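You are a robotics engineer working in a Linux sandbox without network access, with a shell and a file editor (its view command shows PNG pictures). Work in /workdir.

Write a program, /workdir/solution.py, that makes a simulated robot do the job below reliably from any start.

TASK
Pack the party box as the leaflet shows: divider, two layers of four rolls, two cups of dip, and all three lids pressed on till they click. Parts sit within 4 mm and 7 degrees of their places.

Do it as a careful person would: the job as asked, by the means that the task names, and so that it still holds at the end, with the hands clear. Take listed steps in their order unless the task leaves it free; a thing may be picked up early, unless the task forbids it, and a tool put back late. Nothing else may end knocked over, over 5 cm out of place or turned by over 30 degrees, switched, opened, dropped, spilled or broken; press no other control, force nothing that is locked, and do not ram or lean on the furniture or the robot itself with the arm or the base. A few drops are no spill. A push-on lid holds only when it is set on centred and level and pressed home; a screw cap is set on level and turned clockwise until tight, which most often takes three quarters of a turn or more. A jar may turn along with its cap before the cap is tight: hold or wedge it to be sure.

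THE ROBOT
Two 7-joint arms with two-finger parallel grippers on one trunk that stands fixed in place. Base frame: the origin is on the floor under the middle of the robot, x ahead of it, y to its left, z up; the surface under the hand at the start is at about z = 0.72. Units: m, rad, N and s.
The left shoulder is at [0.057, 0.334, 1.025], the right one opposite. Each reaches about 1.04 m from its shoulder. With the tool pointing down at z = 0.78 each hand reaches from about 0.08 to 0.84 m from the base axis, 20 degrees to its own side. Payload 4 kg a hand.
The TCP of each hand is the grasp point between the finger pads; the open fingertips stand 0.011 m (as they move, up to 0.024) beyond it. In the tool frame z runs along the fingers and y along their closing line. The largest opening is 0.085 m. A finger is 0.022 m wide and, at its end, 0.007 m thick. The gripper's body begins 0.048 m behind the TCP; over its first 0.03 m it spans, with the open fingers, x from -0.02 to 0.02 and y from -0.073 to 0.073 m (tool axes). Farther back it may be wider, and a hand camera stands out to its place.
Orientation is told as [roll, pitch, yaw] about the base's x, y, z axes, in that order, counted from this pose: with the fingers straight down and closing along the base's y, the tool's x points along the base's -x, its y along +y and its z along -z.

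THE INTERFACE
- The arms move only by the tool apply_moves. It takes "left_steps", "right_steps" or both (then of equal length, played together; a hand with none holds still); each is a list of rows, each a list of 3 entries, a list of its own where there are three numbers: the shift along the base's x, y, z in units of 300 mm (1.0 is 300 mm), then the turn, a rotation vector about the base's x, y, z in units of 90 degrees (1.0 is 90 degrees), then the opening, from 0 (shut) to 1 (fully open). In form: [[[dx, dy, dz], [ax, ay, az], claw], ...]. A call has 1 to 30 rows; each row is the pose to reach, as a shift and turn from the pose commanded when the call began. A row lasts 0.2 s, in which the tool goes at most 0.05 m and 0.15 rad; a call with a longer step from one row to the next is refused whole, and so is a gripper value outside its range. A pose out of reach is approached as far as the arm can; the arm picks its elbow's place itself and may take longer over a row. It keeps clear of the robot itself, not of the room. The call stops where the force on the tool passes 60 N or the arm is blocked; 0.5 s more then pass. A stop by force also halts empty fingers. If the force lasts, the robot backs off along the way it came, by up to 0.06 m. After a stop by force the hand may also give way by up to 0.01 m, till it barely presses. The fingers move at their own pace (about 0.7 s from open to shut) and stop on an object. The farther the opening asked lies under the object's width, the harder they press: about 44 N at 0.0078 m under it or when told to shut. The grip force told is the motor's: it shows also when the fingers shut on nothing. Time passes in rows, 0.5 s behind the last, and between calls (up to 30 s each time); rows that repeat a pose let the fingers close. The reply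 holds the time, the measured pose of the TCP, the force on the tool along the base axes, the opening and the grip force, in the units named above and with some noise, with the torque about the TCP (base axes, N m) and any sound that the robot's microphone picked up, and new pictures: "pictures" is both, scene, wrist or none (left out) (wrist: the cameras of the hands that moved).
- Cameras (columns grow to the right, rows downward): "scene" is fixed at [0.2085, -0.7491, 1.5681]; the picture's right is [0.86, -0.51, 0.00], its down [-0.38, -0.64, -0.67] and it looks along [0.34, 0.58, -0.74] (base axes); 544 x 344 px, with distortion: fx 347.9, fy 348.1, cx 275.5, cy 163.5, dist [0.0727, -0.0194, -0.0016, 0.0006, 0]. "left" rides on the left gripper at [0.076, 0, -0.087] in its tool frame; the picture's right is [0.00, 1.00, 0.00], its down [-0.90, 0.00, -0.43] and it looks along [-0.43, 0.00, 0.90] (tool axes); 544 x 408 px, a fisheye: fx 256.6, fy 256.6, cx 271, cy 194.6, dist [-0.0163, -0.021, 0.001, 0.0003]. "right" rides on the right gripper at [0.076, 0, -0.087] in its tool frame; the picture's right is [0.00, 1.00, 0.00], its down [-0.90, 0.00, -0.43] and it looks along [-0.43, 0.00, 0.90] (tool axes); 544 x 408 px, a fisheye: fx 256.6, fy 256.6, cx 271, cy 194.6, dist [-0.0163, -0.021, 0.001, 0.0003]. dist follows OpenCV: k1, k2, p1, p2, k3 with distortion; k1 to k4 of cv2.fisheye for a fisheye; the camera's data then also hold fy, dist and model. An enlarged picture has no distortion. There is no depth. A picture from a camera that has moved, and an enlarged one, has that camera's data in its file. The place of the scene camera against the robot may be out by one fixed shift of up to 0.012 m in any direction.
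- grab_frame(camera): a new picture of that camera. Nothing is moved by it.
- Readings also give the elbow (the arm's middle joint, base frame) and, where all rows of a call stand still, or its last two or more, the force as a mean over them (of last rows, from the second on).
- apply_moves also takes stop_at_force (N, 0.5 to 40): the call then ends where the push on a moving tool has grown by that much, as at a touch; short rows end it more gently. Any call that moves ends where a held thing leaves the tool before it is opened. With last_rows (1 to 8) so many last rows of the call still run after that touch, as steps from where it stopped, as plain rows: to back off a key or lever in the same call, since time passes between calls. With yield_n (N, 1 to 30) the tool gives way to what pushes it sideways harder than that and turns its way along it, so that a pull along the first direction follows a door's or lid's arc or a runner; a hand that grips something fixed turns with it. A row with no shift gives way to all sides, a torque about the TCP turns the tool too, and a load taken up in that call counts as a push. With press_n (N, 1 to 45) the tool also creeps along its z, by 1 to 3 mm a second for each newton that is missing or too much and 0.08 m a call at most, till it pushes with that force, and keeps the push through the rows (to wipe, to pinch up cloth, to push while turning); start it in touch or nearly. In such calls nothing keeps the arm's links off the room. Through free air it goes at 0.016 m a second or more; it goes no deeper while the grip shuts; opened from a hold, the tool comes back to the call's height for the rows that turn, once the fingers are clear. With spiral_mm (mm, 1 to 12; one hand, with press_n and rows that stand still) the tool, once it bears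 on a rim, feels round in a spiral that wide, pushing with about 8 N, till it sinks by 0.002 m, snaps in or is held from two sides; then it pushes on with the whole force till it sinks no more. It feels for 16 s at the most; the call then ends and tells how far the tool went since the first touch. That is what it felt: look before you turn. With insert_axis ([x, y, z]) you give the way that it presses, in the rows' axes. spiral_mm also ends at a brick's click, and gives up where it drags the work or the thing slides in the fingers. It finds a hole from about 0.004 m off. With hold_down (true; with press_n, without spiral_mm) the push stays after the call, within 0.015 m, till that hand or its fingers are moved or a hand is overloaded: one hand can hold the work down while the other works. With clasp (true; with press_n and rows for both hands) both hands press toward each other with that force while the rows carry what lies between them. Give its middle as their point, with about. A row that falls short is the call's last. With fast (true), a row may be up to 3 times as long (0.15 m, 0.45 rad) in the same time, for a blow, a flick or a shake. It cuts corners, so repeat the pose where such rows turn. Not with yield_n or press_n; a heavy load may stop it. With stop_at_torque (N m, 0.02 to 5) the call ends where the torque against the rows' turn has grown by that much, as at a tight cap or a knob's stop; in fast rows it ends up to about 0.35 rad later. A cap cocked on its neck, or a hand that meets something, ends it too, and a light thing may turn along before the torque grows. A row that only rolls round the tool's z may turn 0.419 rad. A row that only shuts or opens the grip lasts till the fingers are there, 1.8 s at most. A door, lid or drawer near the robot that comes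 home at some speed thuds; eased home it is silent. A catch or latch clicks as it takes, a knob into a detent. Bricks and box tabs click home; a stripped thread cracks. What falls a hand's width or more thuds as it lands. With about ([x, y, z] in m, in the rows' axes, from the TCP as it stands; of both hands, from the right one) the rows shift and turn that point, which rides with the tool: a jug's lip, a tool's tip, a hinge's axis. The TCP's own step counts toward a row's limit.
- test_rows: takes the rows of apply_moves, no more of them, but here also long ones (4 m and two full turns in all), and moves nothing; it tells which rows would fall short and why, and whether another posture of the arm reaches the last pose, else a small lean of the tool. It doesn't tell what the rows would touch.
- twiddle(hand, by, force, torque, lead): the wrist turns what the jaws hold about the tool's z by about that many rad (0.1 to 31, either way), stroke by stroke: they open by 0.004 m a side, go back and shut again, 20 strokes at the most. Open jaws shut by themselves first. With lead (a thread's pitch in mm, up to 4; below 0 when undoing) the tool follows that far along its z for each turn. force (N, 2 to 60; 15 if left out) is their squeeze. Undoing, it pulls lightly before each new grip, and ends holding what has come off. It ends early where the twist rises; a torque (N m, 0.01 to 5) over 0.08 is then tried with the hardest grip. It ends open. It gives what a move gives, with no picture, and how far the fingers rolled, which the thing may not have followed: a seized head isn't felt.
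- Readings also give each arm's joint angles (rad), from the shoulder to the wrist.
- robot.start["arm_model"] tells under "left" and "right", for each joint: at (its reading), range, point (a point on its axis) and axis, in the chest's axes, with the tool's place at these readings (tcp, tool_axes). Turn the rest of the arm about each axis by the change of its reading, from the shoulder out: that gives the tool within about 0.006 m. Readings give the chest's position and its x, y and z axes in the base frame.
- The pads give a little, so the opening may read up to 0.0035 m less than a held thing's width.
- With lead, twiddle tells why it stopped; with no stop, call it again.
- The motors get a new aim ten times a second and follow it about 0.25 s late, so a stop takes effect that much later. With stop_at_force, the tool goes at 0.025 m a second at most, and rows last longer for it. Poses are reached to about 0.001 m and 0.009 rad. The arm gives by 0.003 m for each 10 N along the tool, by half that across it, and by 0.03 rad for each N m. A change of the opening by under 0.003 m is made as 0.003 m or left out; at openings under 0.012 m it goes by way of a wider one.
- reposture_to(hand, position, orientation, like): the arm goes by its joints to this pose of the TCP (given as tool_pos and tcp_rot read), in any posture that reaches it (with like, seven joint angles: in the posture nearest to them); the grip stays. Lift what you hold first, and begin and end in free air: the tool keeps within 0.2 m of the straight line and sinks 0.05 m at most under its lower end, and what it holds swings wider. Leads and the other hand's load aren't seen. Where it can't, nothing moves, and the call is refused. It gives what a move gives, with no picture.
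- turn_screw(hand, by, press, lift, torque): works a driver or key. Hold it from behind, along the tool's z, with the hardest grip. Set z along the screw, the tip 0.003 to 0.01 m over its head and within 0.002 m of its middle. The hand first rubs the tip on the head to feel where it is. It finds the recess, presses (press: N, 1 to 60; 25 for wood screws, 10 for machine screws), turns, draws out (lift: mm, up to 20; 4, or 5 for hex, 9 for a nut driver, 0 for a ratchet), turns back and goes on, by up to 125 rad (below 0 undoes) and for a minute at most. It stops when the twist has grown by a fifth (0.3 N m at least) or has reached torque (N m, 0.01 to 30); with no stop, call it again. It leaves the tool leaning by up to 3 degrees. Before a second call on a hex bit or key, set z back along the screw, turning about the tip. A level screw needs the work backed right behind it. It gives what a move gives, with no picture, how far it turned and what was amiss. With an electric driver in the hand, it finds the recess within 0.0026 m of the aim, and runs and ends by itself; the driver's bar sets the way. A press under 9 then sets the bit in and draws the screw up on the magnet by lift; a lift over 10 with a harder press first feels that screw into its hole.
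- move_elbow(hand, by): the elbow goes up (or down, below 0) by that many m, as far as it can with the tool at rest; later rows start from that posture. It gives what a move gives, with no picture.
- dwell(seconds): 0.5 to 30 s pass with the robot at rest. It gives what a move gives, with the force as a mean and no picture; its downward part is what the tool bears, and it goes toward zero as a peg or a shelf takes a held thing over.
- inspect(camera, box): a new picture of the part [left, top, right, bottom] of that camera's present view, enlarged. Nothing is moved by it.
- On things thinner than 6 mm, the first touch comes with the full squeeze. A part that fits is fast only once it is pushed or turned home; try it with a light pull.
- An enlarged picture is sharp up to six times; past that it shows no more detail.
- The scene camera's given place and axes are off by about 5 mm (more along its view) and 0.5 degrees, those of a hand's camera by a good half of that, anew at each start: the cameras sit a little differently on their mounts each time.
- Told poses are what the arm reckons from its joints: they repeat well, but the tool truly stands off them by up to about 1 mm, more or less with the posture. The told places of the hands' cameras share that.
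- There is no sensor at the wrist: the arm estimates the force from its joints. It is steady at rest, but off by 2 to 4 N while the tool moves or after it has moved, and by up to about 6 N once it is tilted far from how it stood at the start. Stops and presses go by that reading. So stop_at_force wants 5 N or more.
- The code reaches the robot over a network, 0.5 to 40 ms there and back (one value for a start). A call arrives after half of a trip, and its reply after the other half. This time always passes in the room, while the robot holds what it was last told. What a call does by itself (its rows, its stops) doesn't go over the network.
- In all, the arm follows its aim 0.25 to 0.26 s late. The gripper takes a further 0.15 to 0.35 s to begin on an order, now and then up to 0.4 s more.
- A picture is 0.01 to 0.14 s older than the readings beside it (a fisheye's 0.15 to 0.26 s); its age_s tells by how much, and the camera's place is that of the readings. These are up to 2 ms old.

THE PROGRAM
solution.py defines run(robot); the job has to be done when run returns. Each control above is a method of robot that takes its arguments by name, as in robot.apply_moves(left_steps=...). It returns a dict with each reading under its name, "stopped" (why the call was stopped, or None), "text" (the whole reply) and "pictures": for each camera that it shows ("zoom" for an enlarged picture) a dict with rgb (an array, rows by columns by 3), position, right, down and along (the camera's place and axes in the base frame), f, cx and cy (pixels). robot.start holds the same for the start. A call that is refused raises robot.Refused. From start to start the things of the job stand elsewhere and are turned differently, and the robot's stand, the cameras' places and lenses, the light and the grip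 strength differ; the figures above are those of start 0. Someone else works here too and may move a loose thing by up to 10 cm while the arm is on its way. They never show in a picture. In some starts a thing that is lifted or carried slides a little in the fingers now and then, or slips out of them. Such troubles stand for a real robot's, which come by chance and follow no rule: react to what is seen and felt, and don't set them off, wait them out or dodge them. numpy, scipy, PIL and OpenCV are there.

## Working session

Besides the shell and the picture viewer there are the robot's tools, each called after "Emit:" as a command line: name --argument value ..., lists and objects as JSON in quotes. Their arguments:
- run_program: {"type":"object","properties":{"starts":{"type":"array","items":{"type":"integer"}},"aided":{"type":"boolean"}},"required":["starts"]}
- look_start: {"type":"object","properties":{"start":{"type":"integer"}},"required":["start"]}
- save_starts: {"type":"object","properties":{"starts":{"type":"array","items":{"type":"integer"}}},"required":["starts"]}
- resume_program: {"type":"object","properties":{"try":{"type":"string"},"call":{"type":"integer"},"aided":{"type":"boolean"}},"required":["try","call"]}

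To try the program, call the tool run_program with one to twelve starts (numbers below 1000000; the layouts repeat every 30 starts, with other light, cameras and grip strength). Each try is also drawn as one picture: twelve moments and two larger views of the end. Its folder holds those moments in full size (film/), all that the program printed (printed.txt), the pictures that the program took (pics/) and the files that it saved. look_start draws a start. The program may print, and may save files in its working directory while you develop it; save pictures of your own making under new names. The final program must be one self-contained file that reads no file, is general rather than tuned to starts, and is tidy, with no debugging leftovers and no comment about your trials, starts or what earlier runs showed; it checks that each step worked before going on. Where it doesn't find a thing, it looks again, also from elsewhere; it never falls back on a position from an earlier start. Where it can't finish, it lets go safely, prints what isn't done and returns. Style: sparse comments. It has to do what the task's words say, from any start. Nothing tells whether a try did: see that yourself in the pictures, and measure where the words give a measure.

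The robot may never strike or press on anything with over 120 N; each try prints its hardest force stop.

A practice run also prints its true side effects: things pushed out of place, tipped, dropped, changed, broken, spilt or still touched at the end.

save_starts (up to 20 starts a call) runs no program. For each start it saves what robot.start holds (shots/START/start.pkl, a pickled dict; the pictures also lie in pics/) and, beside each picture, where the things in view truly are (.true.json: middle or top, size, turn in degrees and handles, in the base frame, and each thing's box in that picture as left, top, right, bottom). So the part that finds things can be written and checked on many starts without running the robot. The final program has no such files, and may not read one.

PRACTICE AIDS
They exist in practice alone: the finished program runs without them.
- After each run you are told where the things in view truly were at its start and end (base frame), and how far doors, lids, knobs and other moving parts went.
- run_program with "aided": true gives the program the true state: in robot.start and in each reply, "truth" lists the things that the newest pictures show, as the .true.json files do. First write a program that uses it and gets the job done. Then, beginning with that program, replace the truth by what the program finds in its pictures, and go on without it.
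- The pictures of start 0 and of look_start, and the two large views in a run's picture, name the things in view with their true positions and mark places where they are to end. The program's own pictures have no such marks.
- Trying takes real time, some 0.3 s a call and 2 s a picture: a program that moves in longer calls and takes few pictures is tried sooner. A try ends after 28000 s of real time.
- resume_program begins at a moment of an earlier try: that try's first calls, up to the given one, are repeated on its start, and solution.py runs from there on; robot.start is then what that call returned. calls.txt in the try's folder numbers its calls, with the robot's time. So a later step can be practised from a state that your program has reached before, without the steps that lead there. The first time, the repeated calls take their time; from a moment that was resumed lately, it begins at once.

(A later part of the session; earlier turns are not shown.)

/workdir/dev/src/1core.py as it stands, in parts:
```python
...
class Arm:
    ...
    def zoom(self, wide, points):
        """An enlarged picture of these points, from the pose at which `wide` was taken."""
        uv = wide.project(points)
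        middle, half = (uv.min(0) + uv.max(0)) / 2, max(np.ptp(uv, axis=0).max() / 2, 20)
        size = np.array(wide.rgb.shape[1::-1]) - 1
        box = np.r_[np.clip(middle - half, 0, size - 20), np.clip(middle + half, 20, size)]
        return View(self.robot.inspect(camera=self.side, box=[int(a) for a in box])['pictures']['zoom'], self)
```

Emit:
run_program --starts '[224,225,226,227,228,229,230,231,232,233,234,235]'

```text
start 224: the program ran to its end; ended at 728 s after 582 calls; force stops 0; side effects: none; picture: runs/072_start224/film.png
truly, at the start (base frame, m): party box middle [0.583, -0.242, 0.751], turned -93.0 degrees; divider middle [0.505, -0.637, 0.751], turned -90.0 degrees; fluted liner middle [0.668, -0.445, 0.737], turned -90.0 degrees; fried party roll middle [0.667, 0.175, 0.734], turned 0.0 degrees; fried party roll middle [0.667, 0.12, 0.734], turned 0.0 degrees; fried party roll middle [0.667, 0.065, 0.734], turned 0.0 degrees; fried party roll middle [0.667, 0.01, 0.734], turned 0.0 degrees; fluted liner middle [0.668, -0.595, 0.737], turned -90.0 degrees; fried party roll middle [0.56, 0.175, 0.734], turned 0.0 degrees; fried party roll middle [0.56, 0.12, 0.734], turned 0.0 degrees; fried party roll middle [0.56, 0.065, 0.734], turned 0.0 degrees; fried party roll middle [0.56, 0.01, 0.734], turned 0.0 degrees; dip cup middle [0.468, 0.169, 0.742], turned -90.0 degrees; dip cup middle [0.468, 0.096, 0.742], turned -90.0 degrees; cup lid middle [0.468, 0.023, 0.728], turned -90.0 degrees; cup lid middle [0.468, -0.05, 0.728], turned -90.0 degrees
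truly, at the end (base frame, m): party box middle [0.586, -0.243, 0.751], turned -93.0 degrees; divider middle [0.584, -0.278, 0.751], turned -93.0 degrees; fluted liner middle [0.587, -0.209, 0.763], turned -93.0 degrees; fried party roll middle [0.586, -0.254, 0.762], turned -4.0 degrees; fried party roll middle [0.59, -0.164, 0.762], turned -4.0 degrees; fried party roll middle [0.589, -0.194, 0.762], turned -4.0 degrees; fluted liner middle [0.587, -0.208, 0.737], turned -93.0 degrees; fried party roll middle [0.588, -0.223, 0.762], turned -3.0 degrees; dip cup middle [0.554, -0.308, 0.742], turned -96.0 degrees; dip cup middle [0.612, -0.313, 0.742], turned -59.0 degrees; cup lid middle [0.468, 0.023, 0.728], turned -90.0 degrees; cup lid middle [0.468, -0.05, 0.728], turned -90.0 degrees; party box lid middle [0.505, -0.487, 0.737], turned -90.0 degrees
Stopped: a cup cannot be set in its place. Not done: cup 2, cup lid 1, cup lid 2, box lid

start 225: the program ran to its end; ended at 818 s after 650 calls; force stops 0; side effects: none; picture: runs/072_start225/film.png
truly, at the start (base frame, m): party box middle [0.466, -0.249, 0.751], turned -89.0 degrees; divider middle [0.405, -0.637, 0.751], turned -90.0 degrees; fluted liner middle [0.568, -0.445, 0.737], turned -90.0 degrees; fried party roll middle [0.57, 0.176, 0.734], turned 1.0 degrees; fried party roll middle [0.571, 0.121, 0.734], turned 1.0 degrees; fried party roll middle [0.572, 0.066, 0.734], turned 1.0 degrees; fried party roll middle [0.573, 0.011, 0.734], turned 1.0 degrees; fluted liner middle [0.568, -0.595, 0.737], turned -90.0 degrees; fried party roll middle [0.463, 0.174, 0.734], turned 1.0 degrees; fried party roll middle [0.464, 0.119, 0.734], turned 1.0 degrees;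 fried party roll middle [0.465, 0.064, 0.734], turned 1.0 degrees; fried party roll middle [0.466, 0.009, 0.734], turned 1.0 degrees; dip cup middle [0.371, 0.166, 0.742], turned -89.0 degrees; dip cup middle [0.372, 0.093, 0.742], turned -89.0 degrees; cup lid middle [0.374, 0.02, 0.728], turned -89.0 degrees; cup lid middle [0.375, -0.053, 0.728], turned -89.0 degrees
truly, at the end (base frame, m): party box middle [0.469, -0.249, 0.751], turned -89.0 degrees; divider middle [0.47, -0.284, 0.751], turned -89.0 degrees; fluted liner middle [0.466, -0.215, 0.763], turned -89.0 degrees; fried party roll middle [0.467, -0.261, 0.762], turned 1.0 degrees; fried party roll middle [0.467, -0.199, 0.762], turned 1.0 degrees; fried party roll middle [0.472, -0.261, 0.736], turned 0.0 degrees; fried party roll middle [0.47, -0.197, 0.736], turned 1.0 degrees; fluted liner middle [0.47, -0.213, 0.737], turned -89.0 degrees; fried party roll middle [0.467, -0.168, 0.762], turned 1.0 degrees; fried party roll middle [0.469, -0.229, 0.762], turned 1.0 degrees; fried party roll middle [0.469, -0.166, 0.736], turned 1.0 degrees; fried party roll middle [0.47, -0.23, 0.736], turned 1.0 degrees; dip cup middle [0.5, -0.317, 0.742], turned -133.0 degrees; dip cup middle [0.441, -0.318, 0.742], turned -55.0 degrees; cup lid middle [0.441, -0.318, 0.758], turned -43.0 degrees; cup lid middle [0.5, -0.317, 0.758], turned -43.0 degrees
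The box is packed and all three lids clicked.

start 226: the program ran to its end; ended at 852 s after 670 calls; force stops 0; side effects: none; picture: runs/072_start226/film.png
truly, at the start (base frame, m): party box middle [0.476, -0.184, 0.751], turned -94.0 degrees; divider middle [0.405, -0.587, 0.751], turned -90.0 degrees; fluted liner middle [0.568, -0.395, 0.737], turned -90.0 degrees; fried party roll middle [0.567, 0.225, 0.734], turned 0.0 degrees; fried party roll middle [0.567, 0.17, 0.734], turned 0.0 degrees; fried party roll middle [0.567, 0.115, 0.734], turned 0.0 degrees; fried party roll middle [0.567, 0.06, 0.734], turned 0.0 degrees; fluted liner middle [0.568, -0.545, 0.737], turned -90.0 degrees; fried party roll middle [0.46, 0.225, 0.734], turned 0.0 degrees; fried party roll middle [0.46, 0.17, 0.734], turned 0.0 degrees; fried party roll middle [0.46, 0.115, 0.734], turned 0.0 degrees; fried party roll middle [0.46, 0.06, 0.734], turned 0.0 degrees; dip cup middle [0.368, 0.219, 0.742], turned -90.0 degrees; dip cup middle [0.368, 0.146, 0.742], turned -90.0 degrees; cup lid middle [0.368, 0.073, 0.728], turned -90.0 degrees; cup lid middle [0.368, 0.0, 0.728], turned -90.0 degrees
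truly, at the end (base frame, m): party box middle [0.479, -0.184, 0.751], turned -94.0 degrees; divider middle [0.477, -0.219, 0.751], turned -94.0 degrees; fluted liner middle [0.481, -0.149, 0.737], turned -94.0 degrees; fried party roll middle [0.48, -0.194, 0.762], turned -5.0 degrees; fried party roll middle [0.487, -0.101, 0.762], turned -5.0 degrees; fluted liner middle [0.484, -0.149, 0.763], turned -94.0 degrees; fried party roll middle [0.483, -0.134, 0.762], turned -3.0 degrees; fried party roll middle [0.483, -0.163, 0.762], turned -3.0 degrees; dip cup middle [0.446, -0.251, 0.742], turned -94.0 degrees; dip cup middle [0.505, -0.253, 0.742], turned -139.0 degrees; cup lid middle [0.505, -0.253, 0.758], turned -49.0 degrees; cup lid middle [0.446, -0.251, 0.758], turned -35.0 degrees; party box lid middle [0.479, -0.184, 0.789], turned -94.0 degrees
The box is packed and all three lids clicked.

start 227: the program ran to its end; ended at 686 s after 524 calls; force stops 0; side effects: none; picture: runs/072_start227/film.png
truly, at the start (base frame, m): party box middle [0.47, -0.144, 0.751], turned -87.0 degrees; divider middle [0.407, -0.536, 0.751], turned -90.0 degrees; fluted liner middle [0.57, -0.344, 0.737], turned -90.0 degrees; fried party roll middle [0.567, 0.275, 0.734], turned 0.0 degrees; fried party roll middle [0.567, 0.22, 0.734], turned 0.0 degrees; fried party roll middle [0.567, 0.165, 0.734], turned 0.0 degrees; fried party roll middle [0.567, 0.11, 0.734], turned 0.0 degrees; fluted liner middle [0.57, -0.494, 0.737], turned -90.0 degrees; fried party roll middle [0.46, 0.275, 0.734], turned 0.0 degrees; fried party roll middle [0.46, 0.22, 0.734], turned 0.0 degrees; fried party roll middle [0.46, 0.165, 0.734], turned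 0.0 degrees; fried party roll middle [0.46, 0.11, 0.734], turned 0.0 degrees; dip cup middle [0.368, 0.269, 0.742], turned -90.0 degrees; dip cup middle [0.368, 0.196, 0.742], turned -90.0 degrees; cup lid middle [0.368, 0.123, 0.728], turned -90.0 degrees; cup lid middle [0.368, 0.05, 0.728], turned -90.0 degrees
truly, at the end (base frame, m): party box middle [0.471, -0.143, 0.751], turned -87.0 degrees; divider middle [0.473, -0.178, 0.751], turned -87.0 degrees; fluted liner middle [0.468, -0.108, 0.737], turned -87.0 degrees; fried party roll middle [0.473, -0.155, 0.762], turned 3.0 degrees; fried party roll middle [0.469, -0.093, 0.762], turned 4.0 degrees; fried party roll middle [0.471, -0.123, 0.762], turned 4.0 degrees; fluted liner middle [0.469, -0.108, 0.763], turned -87.0 degrees; fried party roll middle [0.467, -0.064, 0.762], turned 3.0 degrees; dip cup middle [0.445, -0.215, 0.742], turned -88.0 degrees; dip cup middle [0.504, -0.211, 0.742], turned -133.0 degrees; cup lid middle [0.368, 0.123, 0.728], turned -90.0 degrees; cup lid middle [0.368, 0.05, 0.728], turned -90.0 degrees; party box lid middle [0.407, -0.386, 0.737], turned -90.0 degrees
Stopped: a cup cannot be set in its place. Not done: cup 2, cup lid 1, cup lid 2, box lid

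start 228: the program ran to its end; ended at 715 s after 568 calls; force stops 0; side effects: none; picture: runs/072_start228/film.png
truly, at the start (base frame, m): party box middle [0.485, -0.18, 0.751], turned -90.0 degrees; divider middle [0.395, -0.575, 0.751], turned -93.0 degrees; fluted liner middle [0.568, -0.392, 0.737], turned -93.0 degrees; fried party roll middle [0.567, 0.225, 0.734], turned 0.0 degrees; fried party roll middle [0.567, 0.17, 0.734], turned 0.0 degrees; fried party roll middle [0.567, 0.115, 0.734], turned 0.0 degrees; fried party roll middle [0.567, 0.06, 0.734], turned 0.0 degrees; fluted liner middle [0.56, -0.542, 0.737], turned -93.0 degrees; fried party roll middle [0.46, 0.225, 0.734], turned 0.0 degrees; fried party roll middle [0.46, 0.17, 0.734], turned 0.0 degrees; fried party roll middle [0.46, 0.115, 0.734], turned 0.0 degrees; fried party roll middle [0.46, 0.06, 0.734], turned 0.0 degrees; dip cup middle [0.368, 0.219, 0.742], turned -90.0 degrees; dip cup middle [0.368, 0.146, 0.742], turned -90.0 degrees; cup lid middle [0.368, 0.073, 0.728], turned -90.0 degrees; cup lid middle [0.368, 0.0, 0.728], turned -90.0 degrees
truly, at the end (base frame, m): party box middle [0.487, -0.179, 0.751], turned -90.0 degrees; divider middle [0.488, -0.214, 0.751], turned -90.0 degrees; fluted liner middle [0.487, -0.144, 0.763], turned -89.0 degrees; fried party roll middle [0.489, -0.19, 0.762], turned 0.0 degrees; fried party roll middle [0.487, -0.098, 0.762], turned 1.0 degrees; fluted liner middle [0.487, -0.144, 0.737], turned -90.0 degrees; fried party roll middle [0.488, -0.127, 0.762], turned 1.0 degrees; fried party roll middle [0.486, -0.161, 0.762], turned 1.0 degrees; dip cup middle [0.458, -0.247, 0.742], turned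 -90.0 degrees; dip cup middle [0.518, -0.246, 0.742], turned -56.0 degrees; cup lid middle [0.518, -0.246, 0.758], turned -45.0 degrees; cup lid middle [0.458, -0.247, 0.758], turned -31.0 degrees; party box lid middle [0.487, -0.179, 0.789], turned -90.0 degrees
The box lid has to be taken anew.
The box is packed and all three lids clicked.

start 229: the program ran to its end; ended at 773 s after 624 calls; force stops 0; side effects: none; picture: runs/072_start229/film.png
truly, at the start (base frame, m): party box middle [0.385, -0.18, 0.751], turned -90.0 degrees; divider middle [0.305, -0.587, 0.751], turned -90.0 degrees; fluted liner middle [0.468, -0.395, 0.737], turned -90.0 degrees; fried party roll middle [0.474, 0.226, 0.734], turned -1.0 degrees; fried party roll middle [0.473, 0.171, 0.734], turned -1.0 degrees; fried party roll middle [0.472, 0.116, 0.734], turned -1.0 degrees; fried party roll middle [0.471, 0.061, 0.734], turned -1.0 degrees; fluted liner middle [0.468, -0.545, 0.737], turned -90.0 degrees; fried party roll middle [0.367, 0.228, 0.734], turned -1.0 degrees; fried party roll middle [0.366, 0.173, 0.734], turned -1.0 degrees; fried party roll middle [0.365, 0.118, 0.734], turned -1.0 degrees; fried party roll middle [0.364, 0.063, 0.734], turned -1.0 degrees; dip cup middle [0.275, 0.224, 0.742], turned -91.0 degrees; dip cup middle [0.274, 0.151, 0.742], turned -91.0 degrees; cup lid middle [0.273, 0.078, 0.728], turned -91.0 degrees; cup lid middle [0.271, 0.005, 0.728], turned -91.0 degrees
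truly, at the end (base frame, m): party box middle [0.386, -0.18, 0.751], turned -90.0 degrees; divider middle [0.386, -0.216, 0.751], turned -90.0 degrees; fluted liner middle [0.387, -0.144, 0.763], turned -90.0 degrees; fried party roll middle [0.386, -0.19, 0.762], turned 0.0 degrees; fried party roll middle [0.386, -0.131, 0.762], turned 0.0 degrees; fried party roll middle [0.386, -0.19, 0.736], turned 0.0 degrees; fried party roll middle [0.386, -0.129, 0.736], turned 0.0 degrees; fluted liner middle [0.387, -0.145, 0.737], turned -90.0 degrees; fried party roll middle [0.386, -0.1, 0.762], turned 0.0 degrees; fried party roll middle [0.388, -0.162, 0.762], turned 0.0 degrees; fried party roll middle [0.386, -0.1, 0.736], turned 0.0 degrees; fried party roll middle [0.388, -0.161, 0.736], turned 1.0 degrees; dip cup middle [0.416, -0.248, 0.742], turned -135.0 degrees; dip cup middle [0.356, -0.248, 0.742], turned -56.0 degrees; cup lid middle [0.356, -0.248, 0.758], turned -92.0 degrees; cup lid middle [0.416, -0.248, 0.758], turned -30.0 degrees
The box is packed and all three lids clicked.

start 230: the program ran to its end; ended at 812 s after 651 calls; force stops 0; side effects: none; picture: runs/072_start230/film.png
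truly, at the start (base frame, m): party box middle [0.535, -0.23, 0.751], turned -90.0 degrees; divider middle [0.444, -0.623, 0.751], turned -94.0 degrees; fluted liner middle [0.619, -0.442, 0.737], turned -94.0 degrees; fried party roll middle [0.617, 0.175, 0.734], turned 0.0 degrees; fried party roll middle [0.617, 0.12, 0.734], turned 0.0 degrees; fried party roll middle [0.617, 0.065, 0.734], turned 0.0 degrees; fried party roll middle [0.617, 0.01, 0.734], turned 0.0 degrees; fluted liner middle [0.61, -0.591, 0.737], turned -94.0 degrees; fried party roll middle [0.51, 0.175, 0.734], turned 0.0 degrees; fried party roll middle [0.51, 0.12, 0.734], turned 0.0 degrees; fried party roll middle [0.51, 0.065, 0.734], turned 0.0 degrees; fried party roll middle [0.51, 0.01, 0.734], turned 0.0 degrees; dip cup middle [0.418, 0.169, 0.742], turned -90.0 degrees; dip cup middle [0.418, 0.096, 0.742], turned -90.0 degrees; cup lid middle [0.418, 0.023, 0.728], turned -90.0 degrees; cup lid middle [0.418, -0.05, 0.728], turned -90.0 degrees
truly, at the end (base frame, m): party box middle [0.537, -0.229, 0.751], turned -90.0 degrees; divider middle [0.537, -0.264, 0.751], turned -90.0 degrees; fluted liner middle [0.538, -0.194, 0.763], turned -90.0 degrees; fried party roll middle [0.539, -0.241, 0.762], turned 0.0 degrees; fried party roll middle [0.537, -0.149, 0.762], turned 0.0 degrees; fried party roll middle [0.538, -0.18, 0.762], turned 0.0 degrees; fried party roll middle [0.537, -0.209, 0.762], turned 0.0 degrees; dip cup middle [0.507, -0.299, 0.742], turned -89.0 degrees; dip cup middle [0.568, -0.297, 0.742], turned -53.0 degrees; cup lid middle [0.568, -0.297, 0.758], turned -45.0 degrees; cup lid middle [0.507, -0.299, 0.758], turned -32.0 degrees; party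 box lid middle [0.537, -0.229, 0.789], turned -90.0 degrees
The liner has to be taken anew.
The box is packed and all three lids clicked.

start 231: the program ran to its end; ended at 800 s after 633 calls; force stops 0; side effects: none; picture: runs/072_start231/film.png
truly, at the start (base frame, m): party box middle [0.457, -0.192, 0.751], turned -90.0 degrees; divider middle [0.405, -0.587, 0.751], turned -90.0 degrees; fluted liner middle [0.568, -0.395, 0.737], turned -90.0 degrees; fried party roll middle [0.56, 0.231, 0.734], turned 0.0 degrees; fried party roll middle [0.56, 0.176, 0.734], turned 0.0 degrees; fried party roll middle [0.56, 0.121, 0.734], turned 0.0 degrees; fried party roll middle [0.559, 0.066, 0.734], turned 0.0 degrees; fluted liner middle [0.568, -0.545, 0.737], turned -90.0 degrees; fried party roll middle [0.453, 0.232, 0.734], turned 0.0 degrees; fried party roll middle [0.453, 0.177, 0.734], turned 0.0 degrees; fried party roll middle [0.453, 0.122, 0.734], turned 0.0 degrees; fried party roll middle [0.452, 0.067, 0.734], turned 0.0 degrees; dip cup middle [0.361, 0.227, 0.742], turned -90.0 degrees; dip cup middle [0.361, 0.154, 0.742], turned -90.0 degrees; cup lid middle [0.36, 0.081, 0.728], turned -90.0 degrees; cup lid middle [0.36, 0.008, 0.728], turned -90.0 degrees
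truly, at the end (base frame, m): party box middle [0.459, -0.191, 0.751], turned -90.0 degrees; divider middle [0.459, -0.226, 0.751], turned -90.0 degrees; fluted liner middle [0.461, -0.158, 0.763], turned -90.0 degrees; fried party roll middle [0.461, -0.203, 0.762], turned -1.0 degrees; fried party roll middle [0.46, -0.111, 0.762], turned 0.0 degrees; fried party roll middle [0.459, -0.142, 0.762], turned -1.0 degrees; fried party roll middle [0.459, -0.172, 0.762], turned 0.0 degrees; dip cup middle [0.43, -0.259, 0.742], turned -135.0 degrees; dip cup middle [0.489, -0.259, 0.742], turned -136.0 degrees; cup lid middle [0.43, -0.259, 0.758], turned -46.0 degrees; cup lid middle [0.489, -0.259, 0.758], turned -46.0 degrees; party box lid middle [0.459, -0.191, 0.789], turned -90.0 degrees
The liner has to be taken anew.
The box is packed and all three lids clicked.

start 232: the program ran to its end; ended at 847 s after 690 calls; force stops 0; side effects: none; picture: runs/072_start232/film.png
truly, at the start (base frame, m): party box middle [0.559, -0.242, 0.751], turned -97.0 degrees; divider middle [0.505, -0.637, 0.751], turned -90.0 degrees; fluted liner middle [0.668, -0.445, 0.737], turned -90.0 degrees; fried party roll middle [0.657, 0.175, 0.734], turned 1.0 degrees; fried party roll middle [0.658, 0.12, 0.734], turned 1.0 degrees; fried party roll middle [0.66, 0.065, 0.734], turned 1.0 degrees; fried party roll middle [0.661, 0.01, 0.734], turned 1.0 degrees; fluted liner middle [0.668, -0.595, 0.737], turned -90.0 degrees; fried party roll middle [0.55, 0.172, 0.734], turned 1.0 degrees; fried party roll middle [0.551, 0.117, 0.734], turned 1.0 degrees; fried party roll middle [0.553, 0.062, 0.734], turned 1.0 degrees; fried party roll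 middle [0.554, 0.007, 0.734], turned 1.0 degrees; dip cup middle [0.458, 0.164, 0.742], turned -89.0 degrees; dip cup middle [0.46, 0.091, 0.742], turned -89.0 degrees; cup lid middle [0.462, 0.018, 0.728], turned -89.0 degrees; cup lid middle [0.463, -0.055, 0.728], turned -89.0 degrees
truly, at the end (base frame, m): party box middle [0.563, -0.241, 0.751], turned -96.0 degrees; divider middle [0.559, -0.276, 0.751], turned -96.0 degrees; fried party roll middle [0.563, -0.252, 0.762], turned -6.0 degrees; fried party roll middle [0.573, -0.16, 0.762], turned -6.0 degrees; fried party roll middle [0.569, -0.191, 0.762], turned -7.0 degrees; fluted liner middle [0.567, -0.206, 0.763], turned -96.0 degrees; fried party roll middle [0.566, -0.222, 0.762], turned -6.0 degrees; dip cup middle [0.526, -0.304, 0.742], turned -96.0 degrees; dip cup middle [0.585, -0.312, 0.742], turned -140.0 degrees; cup lid middle [0.585, -0.312, 0.758], turned -50.0 degrees; cup lid middle [0.526, -0.304, 0.758], turned -50.0 degrees; party box lid middle [0.563, -0.241, 0.789], turned -96.0 degrees
The box is packed and all three lids clicked.

start 233: the program ran to its end; ended at 747 s after 584 calls; force stops 0; side effects: none; picture: runs/072_start233/film.png
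truly, at the start (base frame, m): party box middle [0.517, -0.243, 0.751], turned -88.0 degrees; divider middle [0.455, -0.637, 0.751], turned -90.0 degrees; fluted liner middle [0.618, -0.445, 0.737], turned -90.0 degrees; fried party roll middle [0.617, 0.175, 0.734], turned 0.0 degrees; fried party roll middle [0.617, 0.12, 0.734], turned 0.0 degrees; fried party roll middle [0.617, 0.065, 0.734], turned 0.0 degrees; fried party roll middle [0.617, 0.01, 0.734], turned 0.0 degrees; fluted liner middle [0.618, -0.595, 0.737], turned -90.0 degrees; fried party roll middle [0.51, 0.175, 0.734], turned 0.0 degrees; fried party roll middle [0.51, 0.12, 0.734], turned 0.0 degrees; fried party roll middle [0.51, 0.065, 0.734], turned 0.0 degrees; fried party roll middle [0.51, 0.01, 0.734], turned 0.0 degrees; dip cup middle [0.418, 0.169, 0.742], turned -90.0 degrees; dip cup middle [0.418, 0.096, 0.742], turned -90.0 degrees; cup lid middle [0.418, 0.023, 0.728], turned -90.0 degrees; cup lid middle [0.418, -0.05, 0.728], turned -90.0 degrees
truly, at the end (base frame, m): party box middle [0.52, -0.244, 0.751], turned -88.0 degrees; divider middle [0.521, -0.278, 0.751], turned -88.0 degrees; fluted liner middle [0.52, -0.21, 0.763], turned -88.0 degrees; fried party roll middle [0.52, -0.255, 0.762], turned 2.0 degrees; fried party roll middle [0.517, -0.163, 0.762], turned 1.0 degrees; fluted liner middle [0.519, -0.208, 0.737], turned -88.0 degrees; fried party roll middle [0.521, -0.193, 0.762], turned 3.0 degrees; fried party roll middle [0.519, -0.224, 0.762], turned 3.0 degrees; dip cup middle [0.493, -0.313, 0.742], turned -88.0 degrees; dip cup middle [0.551, -0.31, 0.742], turned -54.0 degrees; cup lid middle [0.493, -0.313, 0.758], turned -43.0 degrees;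 cup lid middle [0.551, -0.31, 0.758], turned -30.0 degrees; party box lid middle [0.52, -0.244, 0.789], turned -88.0 degrees
The liner has to be taken anew.
The box is packed and all three lids clicked.

start 234: the program ran to its end; ended at 799 s after 627 calls; force stops 0; side effects: none; picture: runs/072_start234/film.png
truly, at the start (base frame, m): party box middle [0.43, -0.15, 0.751], turned -90.0 degrees; divider middle [0.355, -0.537, 0.751], turned -90.0 degrees; fluted liner middle [0.518, -0.345, 0.737], turned -90.0 degrees; fried party roll middle [0.517, 0.275, 0.734], turned 0.0 degrees; fried party roll middle [0.517, 0.22, 0.734], turned 0.0 degrees; fried party roll middle [0.517, 0.165, 0.734], turned 0.0 degrees; fried party roll middle [0.517, 0.11, 0.734], turned 0.0 degrees; fluted liner middle [0.518, -0.495, 0.737], turned -90.0 degrees; fried party roll middle [0.41, 0.275, 0.734], turned 0.0 degrees; fried party roll middle [0.41, 0.22, 0.734], turned 0.0 degrees; fried party roll middle [0.41, 0.165, 0.734], turned 0.0 degrees; fried party roll middle [0.41, 0.11, 0.734], turned 0.0 degrees; dip cup middle [0.318, 0.269, 0.742], turned -90.0 degrees; dip cup middle [0.318, 0.196, 0.742], turned -90.0 degrees; cup lid middle [0.318, 0.123, 0.728], turned -90.0 degrees; cup lid middle [0.318, 0.05, 0.728], turned -90.0 degrees
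truly, at the end (base frame, m): party box middle [0.432, -0.148, 0.751], turned -90.0 degrees; divider middle [0.432, -0.182, 0.751], turned -90.0 degrees; fluted liner middle [0.432, -0.112, 0.737], turned -90.0 degrees; fried party roll middle [0.432, -0.161, 0.762], turned 0.0 degrees; fried party roll middle [0.432, -0.098, 0.762], turned 0.0 degrees; fluted liner middle [0.431, -0.113, 0.763], turned -90.0 degrees; fried party roll middle [0.432, -0.067, 0.762], turned 0.0 degrees; fried party roll middle [0.431, -0.127, 0.762], turned 2.0 degrees; dip cup middle [0.404, -0.217, 0.742], turned -90.0 degrees; dip cup middle [0.462, -0.216, 0.742], turned -57.0 degrees; cup lid middle [0.462, -0.216, 0.758], turned -45.0 degrees; cup lid middle [0.404, -0.217, 0.758], turned -32.0 degrees; party box lid middle [0.432, -0.148, 0.789], turned -90.0 degrees
The liner has to be taken anew.
The liner slipped from the hand.
The liner slipped from the hand.
The liner slipped from the hand.
The box is packed and all three lids clicked.

start 235: the program ran to its end; ended at 776 s after 621 calls; force stops 0; side effects: none; picture: runs/072_start235/film.png
truly, at the start (base frame, m): party box middle [0.518, -0.088, 0.751], turned -81.0 degrees; divider middle [0.455, -0.487, 0.751], turned -90.0 degrees; fluted liner middle [0.618, -0.295, 0.737], turned -90.0 degrees; fried party roll middle [0.617, 0.325, 0.734], turned 0.0 degrees; fried party roll middle [0.617, 0.27, 0.734], turned 0.0 degrees; fried party roll middle [0.617, 0.215, 0.734], turned 0.0 degrees; fried party roll middle [0.617, 0.16, 0.734], turned 0.0 degrees; fluted liner middle [0.618, -0.445, 0.737], turned -90.0 degrees; fried party roll middle [0.51, 0.325, 0.734], turned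 0.0 degrees; fried party roll middle [0.51, 0.27, 0.734], turned 0.0 degrees; fried party roll middle [0.51, 0.215, 0.734], turned 0.0 degrees; fried party roll middle [0.51, 0.16, 0.734], turned 0.0 degrees; dip cup middle [0.418, 0.319, 0.742], turned -90.0 degrees; dip cup middle [0.418, 0.246, 0.742], turned -90.0 degrees; cup lid middle [0.418, 0.173, 0.728], turned -90.0 degrees; cup lid middle [0.418, 0.1, 0.728], turned -90.0 degrees
truly, at the end (base frame, m): party box middle [0.522, -0.088, 0.751], turned -81.0 degrees; divider middle [0.528, -0.123, 0.751], turned -81.0 degrees; fluted liner middle [0.516, -0.054, 0.737], turned -80.0 degrees; fried party roll middle [0.524, -0.1, 0.762], turned 10.0 degrees; fried party roll middle [0.514, -0.039, 0.762], turned 9.0 degrees; fluted liner middle [0.516, -0.055, 0.763], turned -81.0 degrees; fried party roll middle [0.508, -0.008, 0.762], turned 9.0 degrees; fried party roll middle [0.519, -0.072, 0.762], turned 10.0 degrees; cup lid middle [0.563, -0.152, 0.758], turned -36.0 degrees; cup lid middle [0.505, -0.16, 0.758], turned -22.0 degrees; party box lid middle [0.522, -0.088, 0.789], turned -81.0 degrees
The box is packed and all three lids clicked.
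```

```bash
cd /workdir; for s in 224 227; do ls runs/072_start$s; ls runs/072_start$s/pics | tail -30 | tr '\n' ' '; echo; tail -100 runs/072_start$s/calls.txt | cut -c1-200 | head -70; done
```

```text
calls.txt
film
film.png
pics
printed.txt
solution.py
568_right.json 568_right.png 576_right.json 576_right.png 577_zoom.json 577_zoom.png 581_right.json 581_right.png 588_right.json 588_right.png 589_zoom.json 589_zoom.png 593_right.json 593_right.png 600_right.json 600_right.png 601_zoom.json 601_zoom.png 605_right.json 605_right.png 614_right.json 614_right.png 615_zoom.json 615_zoom.png 619_right.json 619_right.png 627_right.json 627_right.png 628_zoom.json 628_zoom.png 
483 615.9 s apply_moves
484 616.9 s apply_moves
485 618.1 s apply_moves
486 619.6 s apply_moves
487 619.6 s grab_frame
488 619.6 s inspect
489 620.4 s apply_moves
490 624.7 s apply_moves
491 624.7 s grab_frame
492 625.7 s apply_moves
493 627.0 s apply_moves
494 627.0 s grab_frame
495 627.8 s apply_moves
496 629.7 s apply_moves
497 630.6 s apply_moves
498 631.5 s apply_moves
499 632.5 s apply_moves
500 633.6 s apply_moves
501 634.7 s apply_moves
502 636.0 s apply_moves
503 639.7 s apply_moves
504 639.7 s grab_frame
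505 640.9 s apply_moves
506 642.2 s apply_moves
507 642.2 s grab_frame
508 642.3 s inspect
509 644.3 s apply_moves
510 645.2 s apply_moves
511 646.1 s apply_moves
512 647.7 s apply_moves
513 648.6 s apply_moves
514 649.7 s apply_moves
515 651.2 s apply_moves
516 651.2 s grab_frame
517 651.3 s inspect
518 652.6 s apply_moves
519 654.1 s apply_moves
520 655.4 s apply_moves
521 655.4 s grab_frame
522 656.8 s apply_moves
523 659.8 s apply_moves
524 661.7 s apply_moves
525 662.8 s apply_moves
526 664.3 s apply_moves
527 665.8 s apply_moves
528 665.8 s grab_frame
529 665.9 s inspect
530 666.6 s apply_moves
531 668.1 s apply_moves
532 669.5 s apply_moves
533 669.5 s grab_frame
534 670.9 s apply_moves
535 673.8 s apply_moves
536 675.7 s apply_moves
537 676.8 s apply_moves
538 678.3 s apply_moves
539 679.8 s apply_moves
540 679.8 s grab_frame
541 679.9 s inspect
542 680.6 s apply_moves
543 682.1 s apply_moves
544 683.5 s apply_moves
545 683.5 s grab_frame
546 684.9 s apply_moves
547 688.1 s apply_moves
548 689.8 s apply_moves
549 691.0 s apply_moves
550 692.5 s apply_moves
551 694.0 s apply_moves
552 694.0 s grab_frame
calls.txt
film
film.png
pics
printed.txt
solution.py
506_right.json 506_right.png 515_right.json 515_right.png 516_zoom.json 516_zoom.png 520_right.json 520_right.png 531_right.json 531_right.png 532_zoom.json 532_zoom.png 536_right.json 536_right.png 543_right.json 543_right.png 544_zoom.json 544_zoom.png 548_right.json 548_right.png 555_right.json 555_right.png 556_zoom.json 556_zoom.png 561_right.json 561_right.png 568_right.json 568_right.png 569_zoom.json 569_zoom.png 
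425 574.5 s apply_moves
426 575.6 s apply_moves
427 577.2 s apply_moves
428 577.2 s grab_frame
429 577.3 s inspect
430 578.1 s apply_moves
431 582.4 s apply_moves
432 582.5 s grab_frame
433 583.5 s apply_moves
434 584.8 s apply_moves
435 584.9 s grab_frame
436 585.7 s apply_moves
437 587.6 s apply_moves
438 588.8 s apply_moves
439 590.4 s apply_moves
440 591.8 s apply_moves
441 595.7 s apply_moves
442 595.8 s grab_frame
443 597.0 s apply_moves
444 598.3 s apply_moves
445 598.4 s grab_frame
446 598.5 s inspect
447 599.5 s apply_moves
448 601.4 s apply_moves
449 602.4 s apply_moves
450 603.3 s apply_moves
451 604.4 s apply_moves
452 605.4 s apply_moves
453 606.5 s apply_moves
454 608.1 s apply_moves
455 608.1 s grab_frame
456 608.2 s inspect
457 609.5 s apply_moves
458 610.6 s apply_moves
459 611.9 s apply_moves
460 612.0 s grab_frame
461 613.4 s apply_moves
462 614.3 s apply_moves
463 615.3 s apply_moves
464 618.9 s apply_moves
465 620.5 s apply_moves
466 621.6 s apply_moves
467 622.8 s apply_moves
468 624.3 s apply_moves
469 624.3 s grab_frame
470 624.4 s inspect
471 625.2 s apply_moves
472 626.3 s apply_moves
473 627.7 s apply_moves
474 627.7 s grab_frame
475 629.2 s apply_moves
476 630.1 s apply_moves
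477 631.1 s apply_moves
478 632.0 s apply_moves
479 635.0 s apply_moves
480 636.5 s apply_moves
481 637.6 s apply_moves
482 638.9 s apply_moves
483 640.5 s apply_moves
484 640.5 s grab_frame
485 640.6 s inspect
486 641.4 s apply_moves
487 642.5 s apply_moves
488 643.9 s apply_moves
489 643.9 s grab_frame
490 645.3 s apply_moves
491 648.6 s apply_moves
492 650.0 s apply_moves
493 651.1 s apply_moves
494 652.3 s apply_moves
```

```bash
cd /workdir; python - <<'E'
import numpy as np
for s,(bx,by,ba),cups in ((224,(586,-243,-93),[(554,-308),(612,-313)]),(227,(471,-143,-87),[(445,-215),(504,-211)])):
    a=np.radians(ba+180); R=np.array([[np.cos(a),np.sin(a)],[-np.sin(a),np.cos(a)]])
    print(s,[np.round(R@[x-bx,y-by],1) for x,y in cups])
E
cat dev/off.py
```

```text
224 [array([-66.6,  28.6]), array([-68.5, -29.6])]
227 [array([-70.5,  29.7]), array([-69.6, -29.4])]
import pickle,glob,types,os,sys,time
src=''.join(open(f).read() for f in sorted(glob.glob('/workdir/dev/src/[1-4]*.py')))
exec(compile(src,'src','exec'),globals())
np.set_printoptions(suppress=True, linewidth=200)
Pose.__repr__ = lambda p: f'[{p.at[0]*1e3:.2f} {p.at[1]*1e3:.2f} {p.at[2]*1e3:.2f} a{p.yaw/DEG:.2f}' + (f' l{p.lean[0]/DEG:.1f},{p.lean[1]/DEG:.1f}' if p.tilt else '') + f' s{p.score:.2f}]'
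def log(*a): pass
def path(run,n): return glob.glob(f'/workdir/runs/{run:03d}_*/{n:03d}[lr]*.pkl')[0]
def load(f,n=None,mount=None):
    if n is not None: f=path(f,n)
    d=pickle.load(open(f,'rb'))
    if 'tcp' in d: d.update(pos=d['tcp'],rot=(Rot.from_quat(d['tool'])*DOWN.inv()).as_quat(),width=d['opening'],load=None)
    else: d['picture']['rgb']=cv2.imread(f[:-4]+'.png')[:,:,::-1]
    L=d['load']; held=L and Pose.of(L[1],Rot.from_quat(L[2]))
    a=types.SimpleNamespace(pos=d['pos'],rot=Rot.from_quat(d['rot']),width=d['width'],mount=d['mount'] if mount is None else mount,load=L and globals()[L[0]],carried=lambda:held)
    v=View(d['picture'],a); v.truth=d['truth']; v.name=os.path.basename(f)[:-4]; v.held=held; v.used=a.mount; return v
def things(v, name): return [t for t in v.truth if name in t['name']]
def draw(v,shape,pose,sc=1,im=None):
    if im is None: im=cv2.resize(v.picture['rgb'][:,:,::-1],None,fx=sc,fy=sc,interpolation=cv2.INTER_CUBIC)
    e=shape.outline(pose.local(v.eye)); p=pose(e[:,:3]); ok=v.sees(p)
    for (a,b),k in zip((v.project(p)+0.5)*sc-0.5,ok):
        if abs(a)+abs(b)<1e4: cv2.circle(im,(int(a*8),int(b*8)),7,(0,255,0) if k else (255,0,255),-1,cv2.LINE_AA,3)
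    return im
def sheet(ims,cols=3,out='/workdir/pics/m.png',sc=1):
    ims=[cv2.resize(i,None,fx=sc,fy=sc,interpolation=cv2.INTER_AREA) for i in ims]
    H=max(i.shape[0] for i in ims);W=max(i.shape[1] for i in ims)
    ims=[np.pad(i,((0,H-i.shape[0]),(0,W-i.shape[1]),(0,0))) for i in ims]
    while len(ims)%cols: ims.append(ims[0]*0)
    cv2.imwrite(out,np.vstack([np.hstack(ims[i:i+cols]) for i in range(0,len(ims),cols)]))
```

```bash
cd /workdir; python - <<'E'
import cv2,glob,numpy as np
for s in (224,227):
    fs=sorted(glob.glob(f'runs/072_start{s}/pics/*zoom.png'))[-6:]
    print(fs)
    ims=[cv2.resize(cv2.imread(f),(500,500)) for f in fs]
    cv2.imwrite(f'pics/z{s}.png',np.vstack([np.hstack(ims[:3]),np.hstack(ims[3:])]))
E
```

```text
['runs/072_start224/pics/564_zoom.png', 'runs/072_start224/pics/577_zoom.png', 'runs/072_start224/pics/589_zoom.png', 'runs/072_start224/pics/601_zoom.png', 'runs/072_start224/pics/615_zoom.png', 'runs/072_start224/pics/628_zoom.png']
['runs/072_start227/pics/502_zoom.png', 'runs/072_start227/pics/516_zoom.png', 'runs/072_start227/pics/532_zoom.png', 'runs/072_start227/pics/544_zoom.png', 'runs/072_start227/pics/556_zoom.png', 'runs/072_start227/pics/569_zoom.png']
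```

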